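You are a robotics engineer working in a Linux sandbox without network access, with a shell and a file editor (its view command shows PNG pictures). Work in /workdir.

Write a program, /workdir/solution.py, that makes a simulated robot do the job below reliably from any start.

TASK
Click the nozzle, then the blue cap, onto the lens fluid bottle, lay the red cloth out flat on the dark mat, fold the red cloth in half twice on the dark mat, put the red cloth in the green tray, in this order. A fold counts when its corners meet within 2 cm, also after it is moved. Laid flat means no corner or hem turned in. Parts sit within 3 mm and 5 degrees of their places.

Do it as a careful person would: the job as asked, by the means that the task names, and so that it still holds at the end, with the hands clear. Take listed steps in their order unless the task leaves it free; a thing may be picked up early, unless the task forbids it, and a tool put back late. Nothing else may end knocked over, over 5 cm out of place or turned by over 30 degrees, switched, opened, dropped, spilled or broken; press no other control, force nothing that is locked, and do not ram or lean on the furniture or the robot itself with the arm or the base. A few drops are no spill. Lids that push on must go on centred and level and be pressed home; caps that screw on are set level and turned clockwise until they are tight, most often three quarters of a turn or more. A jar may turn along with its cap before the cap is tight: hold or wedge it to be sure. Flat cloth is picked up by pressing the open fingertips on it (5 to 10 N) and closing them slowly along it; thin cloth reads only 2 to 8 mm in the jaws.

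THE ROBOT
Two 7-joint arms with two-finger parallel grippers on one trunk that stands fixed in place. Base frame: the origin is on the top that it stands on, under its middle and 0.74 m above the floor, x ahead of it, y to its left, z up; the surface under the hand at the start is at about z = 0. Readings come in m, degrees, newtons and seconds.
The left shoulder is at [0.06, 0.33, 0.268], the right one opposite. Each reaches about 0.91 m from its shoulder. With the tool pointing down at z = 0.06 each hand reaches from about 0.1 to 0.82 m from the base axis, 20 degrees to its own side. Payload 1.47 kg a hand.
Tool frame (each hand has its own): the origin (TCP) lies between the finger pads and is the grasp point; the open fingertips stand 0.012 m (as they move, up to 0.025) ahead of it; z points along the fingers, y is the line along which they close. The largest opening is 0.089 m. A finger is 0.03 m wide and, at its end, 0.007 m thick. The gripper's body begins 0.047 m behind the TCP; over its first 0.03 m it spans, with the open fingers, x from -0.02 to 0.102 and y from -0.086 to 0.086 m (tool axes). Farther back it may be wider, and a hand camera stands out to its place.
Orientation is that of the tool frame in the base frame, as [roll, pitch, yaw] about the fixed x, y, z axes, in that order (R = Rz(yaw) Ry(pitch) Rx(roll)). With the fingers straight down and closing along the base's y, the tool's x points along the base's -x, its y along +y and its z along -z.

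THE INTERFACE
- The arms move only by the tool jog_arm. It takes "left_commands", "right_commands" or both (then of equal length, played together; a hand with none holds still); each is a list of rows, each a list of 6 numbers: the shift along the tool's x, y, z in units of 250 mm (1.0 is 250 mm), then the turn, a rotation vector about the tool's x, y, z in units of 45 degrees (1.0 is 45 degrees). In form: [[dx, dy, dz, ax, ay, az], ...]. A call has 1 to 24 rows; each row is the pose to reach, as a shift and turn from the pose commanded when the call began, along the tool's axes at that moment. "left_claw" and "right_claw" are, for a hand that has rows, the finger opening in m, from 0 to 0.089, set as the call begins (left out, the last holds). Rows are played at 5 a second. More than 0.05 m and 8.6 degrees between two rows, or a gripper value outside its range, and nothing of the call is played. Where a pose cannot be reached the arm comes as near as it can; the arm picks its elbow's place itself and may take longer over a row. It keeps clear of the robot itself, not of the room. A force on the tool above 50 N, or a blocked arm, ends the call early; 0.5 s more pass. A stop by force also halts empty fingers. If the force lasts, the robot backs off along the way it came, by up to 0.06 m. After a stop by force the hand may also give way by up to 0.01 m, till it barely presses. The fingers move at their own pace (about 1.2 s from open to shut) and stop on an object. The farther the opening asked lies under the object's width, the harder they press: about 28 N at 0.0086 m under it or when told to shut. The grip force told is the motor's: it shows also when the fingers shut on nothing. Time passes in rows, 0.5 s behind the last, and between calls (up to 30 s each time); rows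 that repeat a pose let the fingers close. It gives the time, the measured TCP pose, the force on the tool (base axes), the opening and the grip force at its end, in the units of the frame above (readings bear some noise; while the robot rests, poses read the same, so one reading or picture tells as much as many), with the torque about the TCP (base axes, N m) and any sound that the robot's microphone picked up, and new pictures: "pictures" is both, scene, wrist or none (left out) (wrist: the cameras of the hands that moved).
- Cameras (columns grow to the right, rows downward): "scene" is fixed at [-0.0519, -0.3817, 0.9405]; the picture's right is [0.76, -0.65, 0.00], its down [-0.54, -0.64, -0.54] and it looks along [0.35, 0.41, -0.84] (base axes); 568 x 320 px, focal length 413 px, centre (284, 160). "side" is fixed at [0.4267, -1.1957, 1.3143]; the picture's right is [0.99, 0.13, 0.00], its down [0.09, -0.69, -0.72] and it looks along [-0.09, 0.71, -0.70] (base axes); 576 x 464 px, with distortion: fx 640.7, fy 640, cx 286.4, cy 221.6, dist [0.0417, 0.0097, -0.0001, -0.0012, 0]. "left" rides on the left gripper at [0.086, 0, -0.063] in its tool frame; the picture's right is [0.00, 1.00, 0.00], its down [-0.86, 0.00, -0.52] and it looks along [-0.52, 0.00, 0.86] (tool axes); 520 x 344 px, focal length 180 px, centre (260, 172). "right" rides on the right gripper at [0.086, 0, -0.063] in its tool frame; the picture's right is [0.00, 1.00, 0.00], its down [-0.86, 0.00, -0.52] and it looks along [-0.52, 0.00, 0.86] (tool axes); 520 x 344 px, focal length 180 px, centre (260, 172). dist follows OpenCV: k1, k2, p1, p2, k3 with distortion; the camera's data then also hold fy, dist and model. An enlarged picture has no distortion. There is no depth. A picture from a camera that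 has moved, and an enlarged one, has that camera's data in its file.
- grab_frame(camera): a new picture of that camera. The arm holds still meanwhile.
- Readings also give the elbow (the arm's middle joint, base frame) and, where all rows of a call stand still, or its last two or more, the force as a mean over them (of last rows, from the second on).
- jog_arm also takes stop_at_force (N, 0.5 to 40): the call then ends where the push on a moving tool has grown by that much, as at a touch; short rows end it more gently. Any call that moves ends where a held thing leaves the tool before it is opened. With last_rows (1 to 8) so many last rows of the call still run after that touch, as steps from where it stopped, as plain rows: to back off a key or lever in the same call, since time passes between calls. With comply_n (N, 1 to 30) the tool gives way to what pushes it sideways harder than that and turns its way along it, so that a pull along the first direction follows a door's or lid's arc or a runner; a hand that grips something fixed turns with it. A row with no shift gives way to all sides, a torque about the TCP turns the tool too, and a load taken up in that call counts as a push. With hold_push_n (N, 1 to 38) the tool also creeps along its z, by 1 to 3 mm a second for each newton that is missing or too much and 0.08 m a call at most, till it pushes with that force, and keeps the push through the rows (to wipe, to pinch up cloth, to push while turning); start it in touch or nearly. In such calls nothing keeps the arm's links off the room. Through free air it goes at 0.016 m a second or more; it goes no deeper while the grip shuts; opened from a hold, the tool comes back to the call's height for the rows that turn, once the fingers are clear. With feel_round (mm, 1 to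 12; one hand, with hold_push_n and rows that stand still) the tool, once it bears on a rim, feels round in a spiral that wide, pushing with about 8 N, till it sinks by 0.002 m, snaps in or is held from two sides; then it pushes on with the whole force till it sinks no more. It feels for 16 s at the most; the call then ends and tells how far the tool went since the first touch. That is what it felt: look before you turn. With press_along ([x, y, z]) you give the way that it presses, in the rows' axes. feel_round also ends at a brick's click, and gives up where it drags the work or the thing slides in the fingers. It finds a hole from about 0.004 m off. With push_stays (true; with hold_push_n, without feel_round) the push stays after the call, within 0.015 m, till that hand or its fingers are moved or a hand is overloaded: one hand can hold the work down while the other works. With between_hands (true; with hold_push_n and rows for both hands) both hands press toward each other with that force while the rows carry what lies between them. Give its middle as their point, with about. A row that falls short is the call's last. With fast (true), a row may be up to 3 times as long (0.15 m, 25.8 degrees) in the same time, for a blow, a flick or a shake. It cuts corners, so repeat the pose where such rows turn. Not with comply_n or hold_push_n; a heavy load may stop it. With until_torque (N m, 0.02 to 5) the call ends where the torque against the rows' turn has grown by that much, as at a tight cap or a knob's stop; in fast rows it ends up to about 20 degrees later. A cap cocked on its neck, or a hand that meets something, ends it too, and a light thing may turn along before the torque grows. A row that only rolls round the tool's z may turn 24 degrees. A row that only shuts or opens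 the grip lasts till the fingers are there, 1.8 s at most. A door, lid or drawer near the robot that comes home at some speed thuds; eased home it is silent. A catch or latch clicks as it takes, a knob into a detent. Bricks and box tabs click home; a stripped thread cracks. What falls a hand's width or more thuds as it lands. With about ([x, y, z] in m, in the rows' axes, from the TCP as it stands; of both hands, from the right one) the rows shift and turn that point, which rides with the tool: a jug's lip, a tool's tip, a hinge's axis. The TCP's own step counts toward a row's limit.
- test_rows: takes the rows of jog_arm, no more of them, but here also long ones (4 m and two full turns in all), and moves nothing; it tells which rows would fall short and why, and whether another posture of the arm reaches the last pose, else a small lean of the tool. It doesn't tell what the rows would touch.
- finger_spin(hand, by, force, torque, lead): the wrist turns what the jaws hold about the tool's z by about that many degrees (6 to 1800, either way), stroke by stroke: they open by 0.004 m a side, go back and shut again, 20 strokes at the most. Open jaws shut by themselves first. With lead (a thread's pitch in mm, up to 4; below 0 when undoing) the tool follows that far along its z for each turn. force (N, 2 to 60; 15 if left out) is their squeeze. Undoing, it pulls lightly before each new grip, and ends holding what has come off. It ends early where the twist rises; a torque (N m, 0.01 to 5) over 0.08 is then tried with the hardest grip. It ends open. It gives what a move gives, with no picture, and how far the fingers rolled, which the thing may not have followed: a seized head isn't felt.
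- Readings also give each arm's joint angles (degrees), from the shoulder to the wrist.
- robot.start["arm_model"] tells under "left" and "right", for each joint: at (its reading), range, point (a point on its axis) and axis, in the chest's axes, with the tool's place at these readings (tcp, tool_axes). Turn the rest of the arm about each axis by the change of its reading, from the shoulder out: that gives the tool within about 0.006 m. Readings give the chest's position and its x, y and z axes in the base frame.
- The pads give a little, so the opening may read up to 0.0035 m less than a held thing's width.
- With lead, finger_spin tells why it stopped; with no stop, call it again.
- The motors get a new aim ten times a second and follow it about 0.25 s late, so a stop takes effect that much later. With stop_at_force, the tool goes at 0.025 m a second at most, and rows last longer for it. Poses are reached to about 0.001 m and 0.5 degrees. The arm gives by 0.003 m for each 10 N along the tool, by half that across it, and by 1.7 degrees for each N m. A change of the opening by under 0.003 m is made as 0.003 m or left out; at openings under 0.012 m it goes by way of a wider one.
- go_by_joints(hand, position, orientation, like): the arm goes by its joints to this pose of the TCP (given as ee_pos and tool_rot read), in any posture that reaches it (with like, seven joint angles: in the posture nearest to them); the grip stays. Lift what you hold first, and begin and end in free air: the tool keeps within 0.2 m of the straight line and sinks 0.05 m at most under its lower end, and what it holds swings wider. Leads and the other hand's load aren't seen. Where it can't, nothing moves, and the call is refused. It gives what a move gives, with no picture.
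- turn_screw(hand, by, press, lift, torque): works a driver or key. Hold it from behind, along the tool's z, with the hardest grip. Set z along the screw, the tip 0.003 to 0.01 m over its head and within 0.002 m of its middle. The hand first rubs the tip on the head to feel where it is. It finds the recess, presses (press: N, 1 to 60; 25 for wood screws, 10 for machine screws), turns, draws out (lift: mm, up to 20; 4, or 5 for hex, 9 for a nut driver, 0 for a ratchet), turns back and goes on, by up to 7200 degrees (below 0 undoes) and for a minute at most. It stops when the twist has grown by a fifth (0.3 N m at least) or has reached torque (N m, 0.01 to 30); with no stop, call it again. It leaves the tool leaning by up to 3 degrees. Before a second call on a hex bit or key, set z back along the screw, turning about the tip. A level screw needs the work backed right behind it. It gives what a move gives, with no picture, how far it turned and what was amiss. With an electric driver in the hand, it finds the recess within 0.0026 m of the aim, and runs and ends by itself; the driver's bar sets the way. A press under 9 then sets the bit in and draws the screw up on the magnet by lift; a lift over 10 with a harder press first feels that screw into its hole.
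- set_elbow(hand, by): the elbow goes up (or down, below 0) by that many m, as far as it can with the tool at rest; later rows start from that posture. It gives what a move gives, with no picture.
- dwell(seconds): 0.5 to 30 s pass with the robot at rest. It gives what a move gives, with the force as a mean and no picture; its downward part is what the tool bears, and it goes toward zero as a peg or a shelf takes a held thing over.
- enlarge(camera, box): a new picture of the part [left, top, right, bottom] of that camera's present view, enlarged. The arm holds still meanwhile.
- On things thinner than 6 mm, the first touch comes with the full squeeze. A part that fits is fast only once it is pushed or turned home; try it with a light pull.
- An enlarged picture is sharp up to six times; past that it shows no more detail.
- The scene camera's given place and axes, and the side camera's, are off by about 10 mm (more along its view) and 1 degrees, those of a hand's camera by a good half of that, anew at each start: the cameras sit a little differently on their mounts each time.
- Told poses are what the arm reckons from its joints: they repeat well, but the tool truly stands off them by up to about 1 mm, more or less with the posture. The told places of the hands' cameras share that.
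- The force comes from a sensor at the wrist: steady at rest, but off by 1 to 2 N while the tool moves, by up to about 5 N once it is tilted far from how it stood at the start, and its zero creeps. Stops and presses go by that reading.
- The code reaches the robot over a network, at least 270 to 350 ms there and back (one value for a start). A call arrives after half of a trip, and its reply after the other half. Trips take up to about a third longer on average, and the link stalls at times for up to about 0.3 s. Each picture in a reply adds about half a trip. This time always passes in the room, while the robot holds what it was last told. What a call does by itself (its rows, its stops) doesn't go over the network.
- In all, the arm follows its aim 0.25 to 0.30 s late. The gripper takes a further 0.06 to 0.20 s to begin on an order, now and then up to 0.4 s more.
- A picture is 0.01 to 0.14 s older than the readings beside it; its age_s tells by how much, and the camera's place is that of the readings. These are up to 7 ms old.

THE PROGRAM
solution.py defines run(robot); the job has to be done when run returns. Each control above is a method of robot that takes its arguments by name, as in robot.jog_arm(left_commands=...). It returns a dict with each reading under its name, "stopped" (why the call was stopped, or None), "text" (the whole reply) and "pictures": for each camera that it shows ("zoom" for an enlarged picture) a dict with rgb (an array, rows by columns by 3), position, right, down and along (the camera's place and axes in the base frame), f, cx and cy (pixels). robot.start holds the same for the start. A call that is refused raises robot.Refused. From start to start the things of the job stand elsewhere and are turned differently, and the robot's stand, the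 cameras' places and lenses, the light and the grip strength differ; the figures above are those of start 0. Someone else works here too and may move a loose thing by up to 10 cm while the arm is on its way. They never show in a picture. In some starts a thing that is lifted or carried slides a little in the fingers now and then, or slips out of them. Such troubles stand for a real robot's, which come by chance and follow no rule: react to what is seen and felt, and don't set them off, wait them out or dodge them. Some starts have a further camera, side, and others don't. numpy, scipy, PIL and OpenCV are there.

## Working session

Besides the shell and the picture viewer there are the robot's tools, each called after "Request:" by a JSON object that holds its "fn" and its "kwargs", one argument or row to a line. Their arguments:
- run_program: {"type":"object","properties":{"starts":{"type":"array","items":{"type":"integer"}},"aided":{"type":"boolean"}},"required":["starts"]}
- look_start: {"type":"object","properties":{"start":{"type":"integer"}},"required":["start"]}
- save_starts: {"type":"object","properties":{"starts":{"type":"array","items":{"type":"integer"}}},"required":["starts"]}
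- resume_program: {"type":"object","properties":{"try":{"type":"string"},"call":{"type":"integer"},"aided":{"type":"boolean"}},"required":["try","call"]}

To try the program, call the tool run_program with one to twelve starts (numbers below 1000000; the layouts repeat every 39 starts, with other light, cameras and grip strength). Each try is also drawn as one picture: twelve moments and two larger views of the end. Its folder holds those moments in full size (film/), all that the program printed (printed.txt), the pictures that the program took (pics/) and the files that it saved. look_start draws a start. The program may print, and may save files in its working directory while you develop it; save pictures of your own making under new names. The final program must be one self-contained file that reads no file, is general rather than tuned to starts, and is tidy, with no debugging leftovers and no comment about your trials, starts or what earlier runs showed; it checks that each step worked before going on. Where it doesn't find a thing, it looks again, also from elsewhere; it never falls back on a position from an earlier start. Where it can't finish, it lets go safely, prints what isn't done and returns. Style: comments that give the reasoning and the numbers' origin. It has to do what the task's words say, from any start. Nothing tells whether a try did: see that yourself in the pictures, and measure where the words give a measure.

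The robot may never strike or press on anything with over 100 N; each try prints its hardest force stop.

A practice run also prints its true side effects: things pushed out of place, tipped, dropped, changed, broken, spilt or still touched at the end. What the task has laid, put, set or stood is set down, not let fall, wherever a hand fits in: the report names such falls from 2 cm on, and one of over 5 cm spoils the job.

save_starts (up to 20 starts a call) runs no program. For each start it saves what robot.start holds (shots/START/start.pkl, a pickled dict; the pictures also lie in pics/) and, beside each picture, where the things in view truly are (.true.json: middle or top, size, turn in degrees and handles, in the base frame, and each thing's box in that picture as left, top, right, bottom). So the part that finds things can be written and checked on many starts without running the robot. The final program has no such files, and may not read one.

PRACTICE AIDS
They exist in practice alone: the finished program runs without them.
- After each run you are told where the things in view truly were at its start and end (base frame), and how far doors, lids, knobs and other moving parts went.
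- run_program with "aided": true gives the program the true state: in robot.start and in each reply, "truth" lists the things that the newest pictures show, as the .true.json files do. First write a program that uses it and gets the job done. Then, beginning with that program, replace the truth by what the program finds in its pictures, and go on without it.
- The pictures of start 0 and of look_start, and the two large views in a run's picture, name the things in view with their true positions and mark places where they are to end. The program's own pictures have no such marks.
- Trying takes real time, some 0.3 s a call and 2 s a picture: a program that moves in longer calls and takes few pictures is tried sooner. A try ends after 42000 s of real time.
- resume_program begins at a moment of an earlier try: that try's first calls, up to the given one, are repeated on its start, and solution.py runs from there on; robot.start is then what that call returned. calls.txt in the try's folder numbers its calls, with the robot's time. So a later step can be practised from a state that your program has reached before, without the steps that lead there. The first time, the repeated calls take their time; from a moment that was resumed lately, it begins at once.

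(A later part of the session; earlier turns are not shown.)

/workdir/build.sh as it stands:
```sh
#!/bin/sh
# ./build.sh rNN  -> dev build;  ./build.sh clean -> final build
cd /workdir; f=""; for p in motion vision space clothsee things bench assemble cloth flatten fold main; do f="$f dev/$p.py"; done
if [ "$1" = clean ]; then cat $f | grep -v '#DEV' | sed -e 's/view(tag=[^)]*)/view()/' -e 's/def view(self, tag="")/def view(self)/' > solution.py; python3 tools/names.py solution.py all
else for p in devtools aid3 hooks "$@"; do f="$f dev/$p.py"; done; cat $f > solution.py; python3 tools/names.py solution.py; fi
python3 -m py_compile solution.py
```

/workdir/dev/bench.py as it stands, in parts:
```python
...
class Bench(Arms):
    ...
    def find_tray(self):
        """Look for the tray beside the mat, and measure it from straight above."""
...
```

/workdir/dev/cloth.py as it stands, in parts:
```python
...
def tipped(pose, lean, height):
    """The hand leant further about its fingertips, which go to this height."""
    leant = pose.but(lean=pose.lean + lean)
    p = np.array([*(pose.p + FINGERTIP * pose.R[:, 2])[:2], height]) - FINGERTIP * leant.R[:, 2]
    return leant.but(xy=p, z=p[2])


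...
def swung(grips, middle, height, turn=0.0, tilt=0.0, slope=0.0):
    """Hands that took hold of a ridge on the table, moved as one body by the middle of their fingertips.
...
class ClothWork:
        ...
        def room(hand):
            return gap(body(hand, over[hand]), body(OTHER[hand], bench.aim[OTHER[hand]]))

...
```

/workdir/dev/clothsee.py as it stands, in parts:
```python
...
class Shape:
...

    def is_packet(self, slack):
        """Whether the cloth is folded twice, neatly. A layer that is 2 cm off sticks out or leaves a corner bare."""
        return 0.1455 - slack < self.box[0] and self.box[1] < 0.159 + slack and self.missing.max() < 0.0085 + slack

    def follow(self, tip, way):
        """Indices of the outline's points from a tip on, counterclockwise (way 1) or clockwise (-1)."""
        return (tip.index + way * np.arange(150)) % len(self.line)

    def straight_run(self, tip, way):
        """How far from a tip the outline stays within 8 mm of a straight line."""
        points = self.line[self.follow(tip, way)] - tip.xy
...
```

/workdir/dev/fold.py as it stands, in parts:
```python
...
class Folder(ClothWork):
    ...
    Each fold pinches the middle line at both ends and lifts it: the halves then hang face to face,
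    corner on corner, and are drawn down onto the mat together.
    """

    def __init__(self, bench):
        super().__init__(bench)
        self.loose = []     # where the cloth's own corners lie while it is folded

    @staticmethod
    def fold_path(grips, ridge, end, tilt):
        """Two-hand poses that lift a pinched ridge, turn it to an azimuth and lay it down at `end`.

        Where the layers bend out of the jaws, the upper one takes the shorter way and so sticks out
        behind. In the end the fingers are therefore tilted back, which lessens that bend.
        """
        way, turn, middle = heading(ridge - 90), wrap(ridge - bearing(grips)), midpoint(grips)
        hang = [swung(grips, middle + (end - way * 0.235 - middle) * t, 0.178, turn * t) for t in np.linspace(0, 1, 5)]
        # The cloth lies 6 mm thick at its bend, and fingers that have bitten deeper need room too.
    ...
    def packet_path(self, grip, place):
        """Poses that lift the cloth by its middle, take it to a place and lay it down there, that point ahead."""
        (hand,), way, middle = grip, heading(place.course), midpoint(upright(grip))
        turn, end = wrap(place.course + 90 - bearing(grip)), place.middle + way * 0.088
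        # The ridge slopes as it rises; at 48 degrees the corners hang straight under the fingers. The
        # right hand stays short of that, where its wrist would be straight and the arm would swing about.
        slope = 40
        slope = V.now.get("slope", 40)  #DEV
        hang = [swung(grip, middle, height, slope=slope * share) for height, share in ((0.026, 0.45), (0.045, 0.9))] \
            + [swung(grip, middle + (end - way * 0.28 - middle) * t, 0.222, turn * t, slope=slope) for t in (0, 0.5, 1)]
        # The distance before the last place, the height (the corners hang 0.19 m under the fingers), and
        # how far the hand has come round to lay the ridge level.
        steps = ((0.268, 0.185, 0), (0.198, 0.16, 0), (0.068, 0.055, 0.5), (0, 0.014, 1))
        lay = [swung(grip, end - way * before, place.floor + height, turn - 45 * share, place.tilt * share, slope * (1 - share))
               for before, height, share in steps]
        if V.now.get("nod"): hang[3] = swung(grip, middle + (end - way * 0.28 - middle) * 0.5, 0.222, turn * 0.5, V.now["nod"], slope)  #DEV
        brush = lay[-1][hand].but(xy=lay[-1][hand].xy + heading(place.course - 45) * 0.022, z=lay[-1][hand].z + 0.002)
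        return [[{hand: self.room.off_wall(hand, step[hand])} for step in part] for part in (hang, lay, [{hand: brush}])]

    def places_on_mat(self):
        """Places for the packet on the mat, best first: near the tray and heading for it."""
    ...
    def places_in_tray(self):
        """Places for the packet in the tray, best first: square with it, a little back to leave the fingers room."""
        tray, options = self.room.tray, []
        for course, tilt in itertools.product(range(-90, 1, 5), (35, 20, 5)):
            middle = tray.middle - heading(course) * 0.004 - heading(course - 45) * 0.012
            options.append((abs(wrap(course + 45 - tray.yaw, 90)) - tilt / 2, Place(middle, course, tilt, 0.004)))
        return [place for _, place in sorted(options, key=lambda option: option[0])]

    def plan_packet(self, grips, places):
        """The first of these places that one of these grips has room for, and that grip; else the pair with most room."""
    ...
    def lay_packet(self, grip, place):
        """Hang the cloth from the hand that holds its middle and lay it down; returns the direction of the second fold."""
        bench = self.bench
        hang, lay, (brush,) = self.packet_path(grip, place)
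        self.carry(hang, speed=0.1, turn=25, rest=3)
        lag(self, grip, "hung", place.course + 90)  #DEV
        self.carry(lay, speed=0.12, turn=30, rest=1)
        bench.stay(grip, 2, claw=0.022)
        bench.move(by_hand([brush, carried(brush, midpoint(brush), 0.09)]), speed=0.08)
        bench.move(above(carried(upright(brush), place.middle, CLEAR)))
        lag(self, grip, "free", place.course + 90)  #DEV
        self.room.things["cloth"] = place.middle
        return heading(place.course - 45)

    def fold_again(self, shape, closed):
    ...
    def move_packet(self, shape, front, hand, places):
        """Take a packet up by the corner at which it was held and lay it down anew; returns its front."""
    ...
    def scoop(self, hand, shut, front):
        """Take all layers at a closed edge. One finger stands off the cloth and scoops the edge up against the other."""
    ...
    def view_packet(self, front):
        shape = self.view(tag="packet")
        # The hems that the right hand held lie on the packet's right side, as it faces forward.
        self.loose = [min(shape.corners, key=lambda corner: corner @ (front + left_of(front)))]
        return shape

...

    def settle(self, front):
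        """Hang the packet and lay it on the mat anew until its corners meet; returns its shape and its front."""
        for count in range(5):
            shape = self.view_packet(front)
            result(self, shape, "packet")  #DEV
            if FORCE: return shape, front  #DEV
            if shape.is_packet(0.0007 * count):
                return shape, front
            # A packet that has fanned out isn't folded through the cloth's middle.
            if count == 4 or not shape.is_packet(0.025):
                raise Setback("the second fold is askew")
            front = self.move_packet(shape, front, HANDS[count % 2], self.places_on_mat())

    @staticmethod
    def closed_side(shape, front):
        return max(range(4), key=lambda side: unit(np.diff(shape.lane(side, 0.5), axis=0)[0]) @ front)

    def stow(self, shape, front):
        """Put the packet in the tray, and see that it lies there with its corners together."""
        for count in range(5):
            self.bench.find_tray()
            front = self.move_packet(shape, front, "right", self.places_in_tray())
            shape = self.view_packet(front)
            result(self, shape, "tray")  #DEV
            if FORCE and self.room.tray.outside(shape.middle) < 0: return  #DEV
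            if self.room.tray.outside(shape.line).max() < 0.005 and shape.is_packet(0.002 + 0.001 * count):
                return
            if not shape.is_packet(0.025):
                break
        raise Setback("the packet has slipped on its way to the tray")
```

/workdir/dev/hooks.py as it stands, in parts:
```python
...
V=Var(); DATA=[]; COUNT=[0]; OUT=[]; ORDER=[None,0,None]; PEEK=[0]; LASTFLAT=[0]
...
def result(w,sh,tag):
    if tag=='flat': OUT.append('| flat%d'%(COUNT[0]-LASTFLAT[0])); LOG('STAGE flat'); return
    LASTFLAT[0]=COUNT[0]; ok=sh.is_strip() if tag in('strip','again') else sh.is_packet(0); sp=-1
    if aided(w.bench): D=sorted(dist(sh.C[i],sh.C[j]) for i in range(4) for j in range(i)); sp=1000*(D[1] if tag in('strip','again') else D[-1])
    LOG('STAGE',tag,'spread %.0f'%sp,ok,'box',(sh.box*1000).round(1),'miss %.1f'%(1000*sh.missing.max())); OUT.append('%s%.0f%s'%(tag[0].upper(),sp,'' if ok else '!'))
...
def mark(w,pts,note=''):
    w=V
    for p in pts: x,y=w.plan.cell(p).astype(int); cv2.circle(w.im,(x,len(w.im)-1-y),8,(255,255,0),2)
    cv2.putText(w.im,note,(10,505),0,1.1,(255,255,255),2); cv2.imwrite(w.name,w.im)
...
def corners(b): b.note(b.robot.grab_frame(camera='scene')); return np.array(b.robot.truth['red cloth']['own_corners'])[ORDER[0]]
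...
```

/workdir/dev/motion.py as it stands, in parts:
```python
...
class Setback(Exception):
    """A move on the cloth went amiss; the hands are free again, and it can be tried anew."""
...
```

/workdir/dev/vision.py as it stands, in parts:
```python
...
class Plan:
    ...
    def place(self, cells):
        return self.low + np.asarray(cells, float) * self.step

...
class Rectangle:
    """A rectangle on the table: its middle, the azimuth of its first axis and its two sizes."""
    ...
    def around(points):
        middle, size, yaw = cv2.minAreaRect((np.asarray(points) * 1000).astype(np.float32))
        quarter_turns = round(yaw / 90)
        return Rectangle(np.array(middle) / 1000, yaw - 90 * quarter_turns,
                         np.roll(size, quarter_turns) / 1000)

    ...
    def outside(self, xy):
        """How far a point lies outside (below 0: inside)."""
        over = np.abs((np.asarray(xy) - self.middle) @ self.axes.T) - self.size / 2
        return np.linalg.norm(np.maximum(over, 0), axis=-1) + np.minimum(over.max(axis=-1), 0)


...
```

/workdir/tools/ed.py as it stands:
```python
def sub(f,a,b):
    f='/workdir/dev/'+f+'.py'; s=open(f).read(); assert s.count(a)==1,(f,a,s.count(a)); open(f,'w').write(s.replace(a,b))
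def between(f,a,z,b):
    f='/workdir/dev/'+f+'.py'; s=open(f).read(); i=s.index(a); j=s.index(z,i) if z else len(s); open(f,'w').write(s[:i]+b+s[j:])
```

```bash
cd /workdir && python3 - <<'E'
exec(open('/workdir/tools/ed.py').read())
between('clothsee','    def is_packet(self, slack):','    def follow(','''    def is_packet(self, slack):
        """Whether the cloth is folded twice, neatly.

        A layer that is off sticks out and leaves a corner of the box around the packet bare: by about
        11 mm when the cloth's corners are 2 cm apart.
        """
        bare = -min(map(self.depth, Rectangle.around(self.line).corners()))
        return 0.1455 - slack < self.box[0] and self.box[1] < 0.158 + slack and bare < 0.0075 + slack

''')
between('fold','        # The ridge slopes as it rises;','        hang = [swung(grip, middle, height','''        # The ridge slopes as it rises, until the corners hang nearly straight under the fingers. Every
        # other time it slopes less, so that a new try doesn't repeat the last one.
        slope = 30 if self.lays % 2 else 40
''')
between('fold','        if V.now.get("nod")','        brush = lay[-1][hand]','')
sub('fold',"while it is folded\n","while it is folded\n        self.lays = 0       # how often the packet has been laid down\n")
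sub('fold','''        self.room.things["cloth"] = place.middle
''','''        self.room.things["cloth"] = place.middle
        self.lays += 1
''')
sub('fold','''        self.loose = []
        closed''','''        self.loose, self.lays = [], 0
        closed''')
between('fold','    def settle(self, front):','    @staticmethod\n    def closed_side','''    def settle(self, front):
        """Hang the packet and lay it on the mat anew until its corners meet; returns its shape and its front.

        The layers settle a little each time. At first much less than 2 cm is asked for, to be sure.
        """
        for count in itertools.count():
            shape = self.view_packet(front)
            result(self, shape, "packet")  #DEV
            if shape.is_packet(0.0013 * count) and self.room.mat.outside(shape.line).max() < 0:
                return shape, front
            # A packet that has fanned out isn't folded through the cloth's middle.
            if count == 5 or not shape.is_packet(0.02):
                raise Setback("the second fold is askew")
            front = self.move_packet(shape, front, "left", self.places_on_mat())

''')
between('fold','    def stow(self, shape, front):','','''    def stow(self, shape, front):
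        """Put the packet in the tray, and lay it anew until it lies there with its corners together."""
        for count in range(6):
            self.bench.find_tray()
            front = self.move_packet(shape, front, "right", self.places_in_tray())
            shape = self.view_packet(front)
            result(self, shape, "tray")  #DEV
            if self.room.tray.outside(shape.line).max() < 0.005 and shape.is_packet(0.0005 + 0.0013 * count):
                return
            if not shape.is_packet(0.02):
                break
        raise Setback("the packet has slipped on its way to the tray")
''')
open('dev/r40.py','w').write('UNTIL=1500\n')
E
./build.sh r40; sed -n 1,115p dev/bench.py
```

```text
FINGERTIP = 0.025   # nearly shut, the fingertips stand this far ahead of the TCP
CLEAR = 0.20        # at this height the fingers pass over everything on the table
NEAR = 0.42         # this near its shoulder a hand can swing and turn clear of the wall
# Views of the table before the robot (hand, place and height of the camera, yaw), each wrist turned three ways.
SURVEY = (("right", (0.36, 0.0), 0.36, -80), ("right", (0.26, -0.03), 0.40, 10), ("right", (0.28, 0.03), 0.42, 100),
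          ("left", (0.38, 0.18), 0.45, 0), ("left", (0.36, 0.12), 0.36, -100), ("left", (0.38, 0.25), 0.40, 90))


def drawn_in(hand, pose):
    return pose.but(xy=SHOULDER[hand][:2] + NEAR * heading(arm_azimuth(hand, pose.xy)), z=min(pose.z, 0.35), lean=(0, 0))


def by_fingertips(hand, xy, yaw, lean=(0.0, 0.0)):
    """The pose whose shut fingertips touch the table at xy."""
    pose = within_reach(hand, Pose(xy, FINGERTIP, wrist_yaw(hand, xy, yaw), lean))
    return pose.but(xy=pose.xy - FINGERTIP * pose.R[:2, 2])


def astride(hand, xy, yaw, lean=(0.0, 0.0)):
    """The pose whose open fingertips touch the table to both sides of xy.

    For reach it may only lean along the gap between them, or one finger would stay in the air. It
    then stands on the fingers' rear corners, 15 mm from their middle, so it goes forward for that.
    """
    yaw = wrist_yaw(hand, xy, yaw)
    for more in sorted(range(-39, 40, 3), key=abs):
        pose = Pose(xy + heading(yaw) * np.clip(more / 600, -0.01, 0.01), FINGERTIP, yaw, lean + heading(yaw) * more)
        pose = pose.but(xy=pose.xy - FINGERTIP * pose.R[:2, 2])
        if 0.148 < stretch(hand, pose) < 0.635:
            return pose
    return Pose(xy, FINGERTIP, yaw, lean)


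class Bench(Arms):
    """The arms with their cameras, and what they have found out about the table."""

    def __init__(self, robot):
        super().__init__(robot)
        self.room = Room()
        self.mounts = {hand: np.zeros(6) for hand in HANDS}
        # Where a hand waits: high, on its own side, out of the other hand's way and view.
        self.parking = {"left": Pose((0.26, 0.48), 0.28, 10), "right": Pose((0.33, -0.27), 0.30, 0)}

    def go(self, hand, pose):
        """Take an empty hand to a pose high over the table, with its fingers open. True if it got there."""
        if self.aim[hand].z < CLEAR - 0.01 or self.opening(hand) < OPEN - 0.005:
            self.move({hand: self.aim[hand].but(z=max(CLEAR, self.aim[hand].z))}, claw=OPEN)
        stops = [pose]
        if self.room.mat is not None and self.arc_room(hand, self.aim[hand], pose) < 0.02:
            stops = [drawn_in(hand, end) for end in (self.aim[hand], pose) if arm_radius(hand, end.xy) > NEAR + 0.01] + stops
        for stop in stops:
            try:
                if not self.swing(hand, stop):
                    return False
            except self.robot.Refused:
                if self.room.mat is None or self.room.before_wall(body(hand, within_reach(hand, stop))) > 0:
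                    self.move({hand: within_reach(hand, stop)}, rest=1, stop_at_force=15)
        return dist(self.aim[hand].p, pose.p) < 0.015

    def arc_room(self, hand, a, b):
        """Going by its joints, a hand swings round its shoulder; how far from the wall does it stay at the least?"""
        radius = max(arm_radius(hand, a.xy), arm_radius(hand, b.xy))
        bearings = np.linspace(arm_azimuth(hand, a.xy), arm_azimuth(hand, b.xy), 9)
        poses = [a.toward(b, t).but(xy=SHOULDER[hand][:2] + radius * heading(bearing))
                 for t, bearing in zip(np.linspace(0, 1, 9), bearings)]
        return min(self.room.before_wall(body(hand, pose)[:9]) for pose in poses)

    def park(self, hand):
        if dist(self.aim[hand].p, self.parking[hand].p) > 0.01:
            self.go(hand, self.parking[hand])

    def picture(self, hand):
        """A new picture. The camera's told place strays from the told tool by a millimetre, so it is worked out anew."""
        data = self.note(self.robot.grab_frame(camera=hand))["pictures"][hand]
        pose = self.measured(hand)
        return Picture({**data, "position": pose.p + pose.R @ CAMERA_IN_TOOL}, self.mounts[hand])

    def close_up(self, hand, picture, points, border=8):
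        """An enlarged picture of the part of the present view that holds these points."""
        pixels = picture.project(points)
        low = np.maximum(pixels.min(axis=0) - border, 0)
        high = np.minimum(pixels.max(axis=0) + border, picture.rgb.shape[1::-1])
        box = [int(edge) for edge in (*low, *high)]
        data = self.robot.enlarge(camera=hand, box=box)["pictures"]["zoom"]
        return Picture({**data, "position": picture.data["position"]}, self.mounts[hand])

    def look(self, hand, xy, height, yaw):
        if self.room.mat is not None:
            # The walls behind the mat and to its left leave no room to look from farther out.
            xy = np.minimum(xy, self.room.mat.middle + (0.17, 0.25))
        # Nor can the arm fold up so far as to look down close by its shoulder.
        xy = xy + heading(arm_azimuth(hand, xy)) * max(0.2 - arm_radius(hand, xy), 0)
        self.park(OTHER[hand])
        self.go(hand, camera_over(hand, xy, height, yaw))
        return self.picture(hand)

    def survey(self):
        """Find the mat and the tray, and calibrate both hand cameras on the mat's edges."""
        self.park("left")
        views = []
        for aside in (0.0, -0.06, 0.06):
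            for hand, (x, y), height, yaw in SURVEY:
                views.append((hand, self.look(hand, (x, y + aside), height, yaw).data))
            mat = find_mat([Picture(data) for _, data in views])
            if mat is not None:
                mounts, mat, error = calibrate(views, mat)
                LOG("CALIB", error, mat.middle, mat.size, mounts)  #DEV
                if error < 0.6 and dist(mat.size, MAT_SIZE) < 0.015:
                    self.mounts, self.room.mat = mounts, mat
                    self.parking["left"] = Pose((0.26, max(0.48, mat.middle[1] + 0.36)), 0.28, 10)
                    return self.find_tray()
        raise Failed("the dark mat is nowhere in sight")

    def find_tray(self):
```

```bash
cd /workdir && python3 - <<'E'
exec(open('/workdir/tools/ed.py').read())
between('fold','        grip, place = self.plan_packet(grips, places)\n        mark(self, [xy]','    def scoop(','''        mark(self, [xy], "move")  #DEV
        try:
            grip, place = self.plan_packet(grips, places)
            if self.scoop(hand, tipped(grip[hand], -front * 10, 0), front):
                return self.lay_packet(grip, place)
        except Setback as setback:
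            print("Trying again:", setback)
        return front

''')
E
./build.sh r40
```

```text
(no output)
```

Request:
{"fn": "run_program", "kwargs": {
  "starts": [2,3,4,5,6,11,12,13,19,22,23,25],
  "aided": true
}}

```text
start 2: the program ran to its end; ended at 1516 s after 727 calls; force stops 0; side effects: none; picture: runs/082_start2/film.png
truly, at the start (base frame, m): lens fluid bottle middle [0.338, -0.168, 0.037], turned -85.0 degrees; white dropper nozzle middle [0.229, -0.148, 0.014], turned 170.0 degrees; blue dropper cap middle [0.201, -0.196, 0.01], turned -138.0 degrees; red cloth middle [0.278, -0.351, 0.017], its own corners [[0.198, -0.278, 0.005], [0.236, -0.343, 0.001], [0.272, -0.481, 0.001], [0.382, -0.324, 0.003]], 29% lying open; dark mat top [0.405, 0.13, 0.0], turned 90.0 degrees; cloth tray top [0.564, -0.263, 0.004], turned -82.0 degrees; green tray middle [0.564, -0.263, 0.011], turned -82.0 degrees; pegged wooden platter middle [0.305, -0.67, 0.019], turned -90.0 degrees; window handle middle [0.779, -0.594, 0.537], turned to 0.0 degrees (shut 0.0, open 90.0)
truly, at the end (base frame, m): lens fluid bottle middle [0.338, -0.168, 0.037], turned -85.0 degrees; white dropper nozzle middle [0.229, -0.148, 0.014], turned 170.0 degrees; blue dropper cap middle [0.201, -0.196, 0.01], turned -138.0 degrees; red cloth middle [0.383, 0.087, 0.002], its own corners [[0.509, -0.069, 0.001], [0.233, -0.028, 0.019], [0.253, 0.24, 0.002], [0.542, 0.221, 0.002]], 96% lying open; dark mat top [0.405, 0.13, 0.0], turned 90.0 degrees; cloth tray top [0.564, -0.263, 0.004], turned -82.0 degrees; folded green t-shirt middle [0.305, 0.501, 0.03], turned -89.0 degrees; folded orange t-shirt middle [0.311, 0.506, 0.01], turned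 -91.0 degrees; green tray middle [0.564, -0.263, 0.011], turned -82.0 degrees; small yellow t-shirt middle [0.589, 0.52, 0.035], its own corners (two of the hem, then the upper outer ends) [[0.491, 0.498, 0.002], [0.581, 0.484, 0.001], [0.66, 0.449, 0.001], [0.554, 0.618, 0.001]], the middle of its top edge [0.686, 0.559, 0.008], 23% lying open
truly, parts that move: window handle turns from 0 (shut) to 90 (open) degrees: 0 at the start, 0 to 0 on the way, 0 at the end
Trying again: the second fold is askew
Stopped: time. Not done: lay the cloth out flat; fold the cloth twice; put the cloth in the tray.
| flat18 S20 P73! P69! P77! t1516

start 3: the program ran to its end; ended at 716 s after 390 calls; force stops 0; side effects: none; picture: runs/082_start3/film.png
truly, at the start (base frame, m): lens fluid bottle middle [0.364, -0.093, 0.037], turned 169.0 degrees; white dropper nozzle middle [0.146, -0.059, 0.014], turned 163.0 degrees; blue dropper cap middle [0.216, -0.139, 0.01], turned -54.0 degrees; red cloth middle [0.258, -0.297, 0.015], its own corners [[0.187, -0.221, 0.002], [0.149, -0.289, 0.017], [0.249, -0.437, 0.001], [0.346, -0.272, 0.001]], 31% lying open; dark mat top [0.405, 0.18, 0.0], turned 90.0 degrees; cloth tray top [0.601, -0.198, 0.004], turned -91.0 degrees; green tray middle [0.601, -0.198, 0.011], turned -91.0 degrees; pegged wooden platter middle [0.305, -0.62, 0.019], turned -90.0 degrees
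truly, at the end (base frame, m): lens fluid bottle middle [0.364, -0.093, 0.037], turned 169.0 degrees; white dropper nozzle middle [0.146, -0.059, 0.014], turned 163.0 degrees; blue dropper cap middle [0.216, -0.139, 0.01], turned -54.0 degrees; red cloth middle [0.586, -0.241, 0.008], its own corners [[0.586, -0.144, 0.005], [0.585, -0.146, 0.007], [0.587, -0.143, 0.006], [0.591, -0.141, 0.005]], 26% lying open; dark mat top [0.405, 0.18, 0.0], turned 90.0 degrees; cloth tray top [0.591, -0.245, 0.004], turned -93.0 degrees; folded green t-shirt middle [0.305, 0.551, 0.03], turned -89.0 degrees; folded orange t-shirt middle [0.311, 0.557, 0.01], turned -91.0 degrees; green tray middle [0.591, -0.245, 0.011], turned -93.0 degrees; small yellow t-shirt middle [0.588, 0.57, 0.035], its own corners (two of the hem, then the upper outer ends) [[0.491, 0.549, 0.002], [0.581, 0.535, 0.001], [0.66, 0.5, 0.001], [0.554, 0.668, 0.001]], the middle of its top edge [0.686, 0.609, 0.008], 23% lying open
| flat5 S4 P19! P22! P16! P18! P17! T9! T7! T7! T7! T7! T8! t716

start 4: the program ran to its end; ended at 545 s after 272 calls; force stops 0; side effects: none; picture: runs/082_start4/film.png
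truly, at the start (base frame, m): lens fluid bottle middle [0.334, -0.086, 0.037], turned -135.0 degrees; white dropper nozzle middle [0.213, -0.155, 0.014], turned 49.0 degrees; blue dropper cap middle [0.15, -0.017, 0.01], turned 162.0 degrees; red cloth middle [0.255, -0.299, 0.017], its own corners [[0.171, -0.231, 0.006], [0.192, -0.301, 0.001], [0.268, -0.43, 0.001], [0.379, -0.32, 0.003]], 28% lying open; dark mat top [0.405, 0.18, 0.0], turned 90.0 degrees; cloth tray top [0.546, -0.214, 0.004], turned -85.0 degrees; green tray middle [0.546, -0.214, 0.011], turned -85.0 degrees; pegged wooden platter middle [0.305, -0.62, 0.019], turned -90.0 degrees; nylon glide ring middle [0.12, -0.545, 0.006], turned 90.0 degrees
truly, at the end (base frame, m): lens fluid bottle middle [0.334, -0.086, 0.037], turned -135.0 degrees; white dropper nozzle middle [0.213, -0.155, 0.014], turned 49.0 degrees; blue dropper cap middle [0.15, -0.017, 0.01], turned 162.0 degrees; red cloth middle [0.545, -0.207, 0.007], its own corners [[0.488, -0.135, 0.005], [0.486, -0.126, 0.011], [0.489, -0.126, 0.011], [0.493, -0.129, 0.011]], 26% lying open; dark mat top [0.405, 0.18, 0.0], turned 90.0 degrees; cloth tray top [0.546, -0.214, 0.004], turned -85.0 degrees; folded green t-shirt middle [0.305, 0.551, 0.03], turned -89.0 degrees; folded orange t-shirt middle [0.311, 0.556, 0.01], turned -91.0 degrees; green tray middle [0.546, -0.214, 0.011], turned -85.0 degrees; small yellow t-shirt middle [0.589, 0.57, 0.035], its own corners (two of the hem, then the upper outer ends) [[0.491, 0.548, 0.002], [0.581, 0.534, 0.001], [0.66, 0.499, 0.001], [0.554, 0.668, 0.001]], the middle of its top edge [0.686, 0.609, 0.008], 23% lying open
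| flat9 S8 P16 T11 t545

start 5: the program ran to its end; ended at 640 s after 317 calls; force stops 0; side effects: none; picture: runs/082_start5/film.png
truly, at the start (base frame, m): lens fluid bottle middle [0.129, 0.038, 0.037], turned -63.0 degrees; white dropper nozzle middle [0.327, -0.136, 0.014], turned 64.0 degrees; blue dropper cap middle [0.128, -0.04, 0.01], turned -149.0 degrees; red cloth middle [0.27, -0.279, 0.014], its own corners [[0.184, -0.219, 0.001], [0.226, -0.3, 0.001], [0.275, -0.408, 0.001], [0.384, -0.327, 0.001]], 28% lying open; dark mat top [0.405, 0.18, 0.0], turned 90.0 degrees; cloth tray top [0.523, -0.09, 0.004], turned -84.0 degrees; green tray middle [0.523, -0.09, 0.011], turned -84.0 degrees
truly, at the end (base frame, m): lens fluid bottle middle [0.129, 0.038, 0.037], turned -63.0 degrees; white dropper nozzle middle [0.327, -0.136, 0.014], turned 64.0 degrees; blue dropper cap middle [0.128, -0.04, 0.01], turned -149.0 degrees; red cloth middle [0.522, -0.077, 0.009], its own corners [[0.442, -0.024, 0.006], [0.483, -0.058, 0.005], [0.446, -0.013, 0.005], [0.444, -0.014, 0.006]], 27% lying open; dark mat top [0.405, 0.18, 0.0], turned 90.0 degrees; cloth tray top [0.523, -0.09, 0.004], turned -84.0 degrees; folded green t-shirt middle [0.305, 0.551, 0.03], turned -89.0 degrees; folded orange t-shirt middle [0.311, 0.557, 0.01], turned -91.0 degrees; green tray middle [0.523, -0.09, 0.011], turned -84.0 degrees; small yellow t-shirt middle [0.588, 0.57, 0.035], its own corners (two of the hem, then the upper outer ends) [[0.491, 0.549, 0.002], [0.581, 0.535, 0.001], [0.66, 0.5, 0.001], [0.554, 0.668, 0.001]], the middle of its top edge [0.686, 0.609, 0.008], 23% lying open
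| flat11 S9 P74! P75! T59 t640

start 6: the program ran to its end; ended at 777 s after 409 calls; force stops 0; side effects: none; picture: runs/082_start6/film.png
truly, at the start (base frame, m): lens fluid bottle middle [0.087, -0.083, 0.037], turned -135.0 degrees; white dropper nozzle middle [0.427, -0.238, 0.014], turned -159.0 degrees; blue dropper cap middle [0.332, -0.188, 0.01], turned -167.0 degrees; red cloth middle [0.278, -0.404, 0.015], its own corners [[0.204, -0.356, 0.004], [0.234, -0.415, 0.001], [0.267, -0.542, 0.002], [0.395, -0.456, 0.001]], 29% lying open; dark mat top [0.405, 0.08, 0.0], turned 90.0 degrees; cloth tray top [0.594, -0.203, 0.004], turned -88.0 degrees; green tray middle [0.594, -0.203, 0.011], turned -88.0 degrees
truly, at the end (base frame, m): lens fluid bottle middle [0.087, -0.083, 0.037], turned -135.0 degrees; white dropper nozzle middle [0.427, -0.238, 0.014], turned -159.0 degrees; blue dropper cap middle [0.332, -0.188, 0.01], turned -167.0 degrees; red cloth middle [0.597, -0.196, 0.007], its own corners [[0.52, -0.135, 0.014], [0.533, -0.124, 0.005], [0.528, -0.125, 0.006], [0.533, -0.121, 0.009]], 26% lying open; dark mat top [0.405, 0.08, 0.0], turned 90.0 degrees; cloth tray top [0.592, -0.228, 0.004], turned -90.0 degrees; folded green t-shirt middle [0.305, 0.451, 0.03], turned -89.0 degrees; folded orange t-shirt middle [0.311, 0.457, 0.01], turned -91.0 degrees; green tray middle [0.592, -0.228, 0.011], turned -90.0 degrees; small yellow t-shirt middle [0.588, 0.47, 0.035], its own corners (two of the hem, then the upper outer ends) [[0.491, 0.449, 0.002], [0.581, 0.435, 0.001], [0.66, 0.4, 0.001], [0.554, 0.568, 0.001]], the middle of its top edge [0.686, 0.509, 0.008], 23% lying open
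| flat8 S9 P17! P16! P19! P20! T20! T20! T20! T20! t777

start 11: the program ran to its end; ended at 612 s after 300 calls; force stops 0; side effects: none; picture: runs/082_start11/film.png
truly, at the start (base frame, m): lens fluid bottle middle [0.405, -0.056, 0.037], turned -34.0 degrees; white dropper nozzle middle [0.264, -0.058, 0.014], turned -104.0 degrees; blue dropper cap middle [0.316, -0.09, 0.01], turned 132.0 degrees; red cloth middle [0.303, -0.249, 0.016], its own corners [[0.217, -0.185, 0.01], [0.269, -0.231, 0.001], [0.283, -0.377, 0.001], [0.428, -0.242, 0.001]], 31% lying open; dark mat top [0.405, 0.23, 0.0], turned 90.0 degrees; cloth tray top [0.576, -0.104, 0.004], turned -89.0 degrees; green tray middle [0.576, -0.104, 0.011], turned -89.0 degrees; pegged wooden platter middle [0.305, -0.57, 0.019], turned -90.0 degrees
truly, at the end (base frame, m): lens fluid bottle middle [0.405, -0.056, 0.037], turned -34.0 degrees; white dropper nozzle middle [0.264, -0.058, 0.014], turned -104.0 degrees; blue dropper cap middle [0.316, -0.09, 0.01], turned 132.0 degrees; red cloth middle [0.574, -0.084, 0.007], its own corners [[0.519, 0.0, 0.008], [0.511, -0.01, 0.011], [0.514, -0.008, 0.005], [0.52, 0.001, 0.005]], 27% lying open; dark mat top [0.405, 0.23, 0.0], turned 90.0 degrees; cloth tray top [0.573, -0.094, 0.004], turned -87.0 degrees; folded green t-shirt middle [0.305, 0.601, 0.03], turned -89.0 degrees; folded orange t-shirt middle [0.311, 0.607, 0.01], turned -91.0 degrees; small yellow t-shirt middle [0.588, 0.62, 0.035], its own corners (two of the hem, then the upper outer ends) [[0.491, 0.599, 0.002], [0.581, 0.585, 0.001], [0.66, 0.55, 0.001], [0.554, 0.718, 0.001]], the middle of its top edge [0.686, 0.659, 0.008], 23% lying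 open; pegged wooden platter middle [0.305, -0.57, 0.019], turned -90.0 degrees; green tray middle [0.573, -0.094, 0.011], turned -87.0 degrees; nylon glide ring middle [0.12, -0.495, 0.006], turned 90.0 degrees
| flat4 S7 P33! P24! P17! P20! T13! T17! T15! t612

start 12: the program ran to its end; ended at 1187 s after 628 calls; force stops 1, the hardest at 50 N; side effects: none; picture: runs/082_start12/film.png
truly, at the start (base frame, m): lens fluid bottle middle [0.277, -0.048, 0.037], turned 26.0 degrees; white dropper nozzle middle [0.088, -0.145, 0.014], turned -46.0 degrees; blue dropper cap middle [0.262, -0.133, 0.01], turned 2.0 degrees; red cloth middle [0.252, -0.249, 0.016], its own corners [[0.167, -0.185, 0.011], [0.219, -0.231, 0.001], [0.233, -0.377, 0.001], [0.367, -0.237, 0.001]], 30% lying open; dark mat top [0.355, 0.23, 0.0], turned 90.0 degrees; cloth tray top [0.472, -0.157, 0.004], turned -85.0 degrees; green tray middle [0.472, -0.157, 0.011], turned -85.0 degrees
truly, at the end (base frame, m): lens fluid bottle middle [0.277, -0.048, 0.037], turned 26.0 degrees; white dropper nozzle middle [0.088, -0.145, 0.014], turned -46.0 degrees; blue dropper cap middle [0.262, -0.133, 0.01], turned 2.0 degrees; red cloth middle [0.478, -0.169, 0.007], its own corners [[0.431, -0.083, 0.01], [0.434, -0.087, 0.005], [0.416, -0.093, 0.017], [0.428, -0.085, 0.018]], 27% lying open; dark mat top [0.355, 0.23, 0.0], turned 90.0 degrees; cloth tray top [0.482, -0.161, 0.004], turned -86.0 degrees; folded green t-shirt middle [0.255, 0.601, 0.03], turned -89.0 degrees; folded orange t-shirt middle [0.261, 0.607, 0.01], turned -91.0 degrees; green tray middle [0.482, -0.161, 0.011], turned -86.0 degrees; small yellow t-shirt middle [0.538, 0.62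, 0.035], its own corners (two of the hem, then the upper outer ends) [[0.441, 0.599, 0.002], [0.531, 0.585, 0.001], [0.61, 0.549, 0.001], [0.504, 0.718, 0.001]], the middle of its top edge [0.636, 0.659, 0.008], 23% lying open; pegged wooden platter middle [0.255, -0.57, 0.019], turned -90.0 degrees
| flat19 S20 P45! P41! P43! T22! T23! T23! T22! t1187

start 13: the program ran to its end; ended at 399 s after 200 calls; force stops 0; side effects: none; picture: runs/082_start13/film.png
truly, at the start (base frame, m): lens fluid bottle middle [0.074, -0.145, 0.037], turned -53.0 degrees; white dropper nozzle middle [0.221, -0.095, 0.014], turned -164.0 degrees; blue dropper cap middle [0.138, -0.162, 0.01], turned 97.0 degrees; red cloth middle [0.253, -0.249, 0.016], its own corners [[0.167, -0.185, 0.01], [0.219, -0.231, 0.001], [0.233, -0.377, 0.001], [0.378, -0.242, 0.001]], 31% lying open; dark mat top [0.355, 0.23, 0.0], turned 90.0 degrees; cloth tray top [0.546, -0.085, 0.004], turned -80.0 degrees; green tray middle [0.546, -0.085, 0.011], turned -80.0 degrees
truly, at the end (base frame, m): lens fluid bottle middle [0.074, -0.145, 0.037], turned -53.0 degrees; white dropper nozzle middle [0.221, -0.095, 0.014], turned -164.0 degrees; blue dropper cap middle [0.138, -0.162, 0.01], turned 97.0 degrees; red cloth middle [0.553, -0.071, 0.008], its own corners [[0.504, 0.012, 0.006], [0.502, 0.016, 0.009], [0.503, 0.014, 0.01], [0.501, 0.009, 0.005]], 26% lying open; dark mat top [0.355, 0.23, 0.0], turned 90.0 degrees; cloth tray top [0.546, -0.085, 0.004], turned -80.0 degrees; folded green t-shirt middle [0.255, 0.601, 0.03], turned -89.0 degrees; folded orange t-shirt middle [0.261, 0.607, 0.01], turned -91.0 degrees; small yellow t-shirt middle [0.538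, 0.62, 0.035], its own corners (two of the hem, then the upper outer ends) [[0.441, 0.599, 0.002], [0.531, 0.585, 0.001], [0.61, 0.549, 0.001], [0.504, 0.718, 0.001]], the middle of its top edge [0.636, 0.659, 0.008], 23% lying open; green tray middle [0.546, -0.085, 0.011], turned -80.0 degrees; pegged wooden platter middle [0.255, -0.57, 0.019], turned -90.0 degrees
| flat6 S4 P13 T8 t399

start 19: the program ran to its end; ended at 672 s after 317 calls; force stops 0; side effects: none; picture: runs/082_start19/film.png
truly, at the start (base frame, m): lens fluid bottle middle [0.21, -0.084, 0.037], turned 160.0 degrees; white dropper nozzle middle [0.317, -0.089, 0.014], turned 106.0 degrees; blue dropper cap middle [0.065, -0.077, 0.01], turned 168.0 degrees; red cloth middle [0.282, -0.295, 0.016], its own corners [[0.199, -0.232, 0.001], [0.243, -0.3, 0.003], [0.268, -0.424, 0.001], [0.416, -0.324, 0.001]], 31% lying open; dark mat top [0.405, 0.18, 0.0], turned 90.0 degrees; cloth tray top [0.569, -0.175, 0.004], turned -67.0 degrees; pegged wooden platter middle [0.305, -0.62, 0.019], turned -90.0 degrees; window handle middle [0.779, -0.543, 0.537], turned to 0.0 degrees (shut 0.0, open 90.0); green tray middle [0.569, -0.175, 0.011], turned -67.0 degrees
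truly, at the end (base frame, m): lens fluid bottle middle [0.21, -0.084, 0.037], turned 160.0 degrees; white dropper nozzle middle [0.317, -0.089, 0.014], turned 106.0 degrees; blue dropper cap middle [0.065, -0.077, 0.01], turned 168.0 degrees; red cloth middle [0.571, -0.164, 0.007], its own corners [[0.551, -0.068, 0.012], [0.556, -0.069, 0.005], [0.559, -0.068, 0.005], [0.559, -0.065, 0.013]], 27% lying open; dark mat top [0.405, 0.18, 0.0], turned 90.0 degrees; cloth tray top [0.569, -0.175, 0.004], turned -67.0 degrees; folded green t-shirt middle [0.305, 0.551, 0.03], turned -89.0 degrees; folded orange t-shirt middle [0.311, 0.557, 0.01], turned -91.0 degrees; green tray middle [0.569, -0.175, 0.011], turned -67.0 degrees; small yellow t-shirt middle [0.588, 0.57, 0.035], its own corners (two of the hem, then the upper outer ends) [[0.491, 0.549, 0.002], [0.581, 0.535, 0.001], [0.66, 0.5, 0.001], [0.554, 0.668, 0.001]], the middle of its top edge [0.686, 0.609, 0.008], 23% lying open
truly, parts that move: window handle turns from 0 (shut) to 90 (open) degrees: 0 at the start, 0 to 0 on the way, 0 at the end
| flat9 S5 P21! P13! P15! T11 t672

start 22: the program ran to its end; ended at 411 s after 201 calls; force stops 0; side effects: none; picture: runs/082_start22/film.png
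truly, at the start (base frame, m): lens fluid bottle middle [0.323, -0.135, 0.037], turned 177.0 degrees; white dropper nozzle middle [0.348, -0.072, 0.014], turned -137.0 degrees; blue dropper cap middle [0.226, -0.105, 0.01], turned 157.0 degrees; red cloth middle [0.261, -0.256, 0.019], its own corners [[0.176, -0.188, 0.001], [0.228, -0.244, 0.001], [0.259, -0.371, 0.001], [0.386, -0.28, 0.001]], 28% lying open; dark mat top [0.405, 0.23, 0.0], turned 90.0 degrees; cloth tray top [0.514, -0.052, 0.004], turned -93.0 degrees; green tray middle [0.514, -0.052, 0.011], turned -93.0 degrees
truly, at the end (base frame, m): lens fluid bottle middle [0.323, -0.135, 0.037], turned 177.0 degrees; white dropper nozzle middle [0.348, -0.072, 0.014], turned -137.0 degrees; blue dropper cap middle [0.226, -0.105, 0.01], turned 157.0 degrees; red cloth middle [0.508, -0.045, 0.007], its own corners [[0.438, 0.028, 0.005], [0.439, 0.027, 0.007], [0.436, 0.023, 0.01], [0.435, 0.015, 0.005]], 27% lying open; dark mat top [0.405, 0.23, 0.0], turned 90.0 degrees; cloth tray top [0.514, -0.052, 0.004], turned -93.0 degrees; folded green t-shirt middle [0.305, 0.601, 0.03], turned -89.0 degrees; folded orange t-shirt middle [0.311, 0.607, 0.01], turned -91.0 degrees; green tray middle [0.514, -0.052, 0.011], turned -93.0 degrees; small yellow t-shirt middle [0.588, 0.62, 0.035], its own corners (two of the hem, then the upper outer ends) [[0.491, 0.599, 0.002], [0.581, 0.585, 0.001], [0.66, 0.55, 0.001], [0.554, 0.718, 0.001]], the middle of its top edge [0.686, 0.659, 0.008], 23% lying open; pegged wooden platter middle [0.305, -0.57, 0.019], turned -90.0 degrees; nylon glide ring middle [0.12, -0.495, 0.006], turned 90.0 degrees
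| flat4 S10 P24! P16 T13 t411

start 23: the program ran to its end; ended at 1390 s after 646 calls; force stops 0; side effects: none; picture: runs/082_start23/film.png
truly, at the start (base frame, m): lens fluid bottle middle [0.256, -0.204, 0.037], turned -105.0 degrees; white dropper nozzle middle [0.064, -0.095, 0.014], turned 48.0 degrees; blue dropper cap middle [0.098, -0.164, 0.01], turned -107.0 degrees; red cloth middle [0.302, -0.399, 0.016], its own corners [[0.217, -0.335, 0.01], [0.269, -0.381, 0.001], [0.283, -0.527, 0.001], [0.416, -0.387, 0.001]], 30% lying open; dark mat top [0.405, 0.08, 0.0], turned 90.0 degrees; cloth tray top [0.528, -0.346, 0.004], turned -90.0 degrees; green tray middle [0.528, -0.346, 0.011], turned -90.0 degrees; pegged wooden platter middle [0.305, -0.72, 0.019], turned -90.0 degrees; nylon glide ring middle [0.12, -0.645, 0.006], turned 90.0 degrees
truly, at the end (base frame, m): lens fluid bottle middle [0.256, -0.204, 0.037], turned -105.0 degrees; white dropper nozzle middle [0.064, -0.095, 0.014], turned 48.0 degrees; blue dropper cap middle [0.098, -0.164, 0.01], turned -107.0 degrees; red cloth middle [0.527, -0.334, 0.01], its own corners [[0.459, -0.274, 0.006], [0.464, -0.268, 0.007], [0.452, -0.268, 0.011], [0.455, -0.265, 0.01]], 26% lying open; dark mat top [0.405, 0.08, 0.0], turned 90.0 degrees; cloth tray top [0.528, -0.346, 0.004], turned -90.0 degrees; folded green t-shirt middle [0.305, 0.451, 0.03], turned -89.0 degrees; folded orange t-shirt middle [0.311, 0.456, 0.01], turned -91.0 degrees; green tray middle [0.528, -0.346, 0.011], turned -90.0 degrees; small yellow t-shirt middle [0.589, 0.47, 0.035], its own corners (two of the hem, then the upper outer ends) [[0.491, 0.448, 0.002], [0.581, 0.434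, 0.001], [0.66, 0.399, 0.001], [0.554, 0.568, 0.001]], the middle of its top edge [0.686, 0.509, 0.008], 23% lying open
| flat23 S19 P23! P18 T13 t1389

start 25: the program ran to its end; ended at 542 s after 270 calls; force stops 0; side effects: none; picture: runs/082_start25/film.png
truly, at the start (base frame, m): lens fluid bottle middle [0.306, -0.036, 0.037], turned 66.0 degrees; white dropper nozzle middle [0.059, 0.089, 0.014], turned 155.0 degrees; blue dropper cap middle [0.316, -0.115, 0.01], turned -132.0 degrees; red cloth middle [0.221, -0.227, 0.017], its own corners [[0.149, -0.159, 0.001], [0.181, -0.246, 0.001], [0.21, -0.346, 0.001], [0.339, -0.263, 0.001]], 28% lying open; dark mat top [0.355, 0.23, 0.0], turned 90.0 degrees; cloth tray top [0.515, -0.124, 0.004], turned -70.0 degrees; green tray middle [0.515, -0.124, 0.011], turned -70.0 degrees; pegged wooden platter middle [0.255, -0.57, 0.019], turned -90.0 degrees
truly, at the end (base frame, m): lens fluid bottle middle [0.306, -0.036, 0.037], turned 66.0 degrees; white dropper nozzle middle [0.059, 0.089, 0.014], turned 155.0 degrees; blue dropper cap middle [0.316, -0.115, 0.01], turned -132.0 degrees; red cloth middle [0.518, -0.115, 0.007], its own corners [[0.513, -0.016, 0.005], [0.506, -0.016, 0.01], [0.501, -0.017, 0.01], [0.51, -0.018, 0.005]], 27% lying open; dark mat top [0.355, 0.23, 0.0], turned 90.0 degrees; cloth tray top [0.515, -0.124, 0.004], turned -70.0 degrees; folded green t-shirt middle [0.255, 0.601, 0.03], turned -89.0 degrees; folded orange t-shirt middle [0.261, 0.607, 0.01], turned -91.0 degrees; small yellow t-shirt middle [0.538, 0.62, 0.035], its own corners (two of the hem, then the upper outer ends) [[0.441, 0.599, 0.002], [0.531, 0.585, 0.001], [0.61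, 0.549, 0.001], [0.504, 0.718, 0.001]], the middle of its top edge [0.636, 0.659, 0.008], 23% lying open; green tray middle [0.515, -0.124, 0.011], turned -70.0 degrees; pegged wooden platter middle [0.255, -0.57, 0.019], turned -90.0 degrees
| flat7 S5 P43! P37! P32! P31! T13 t542
```

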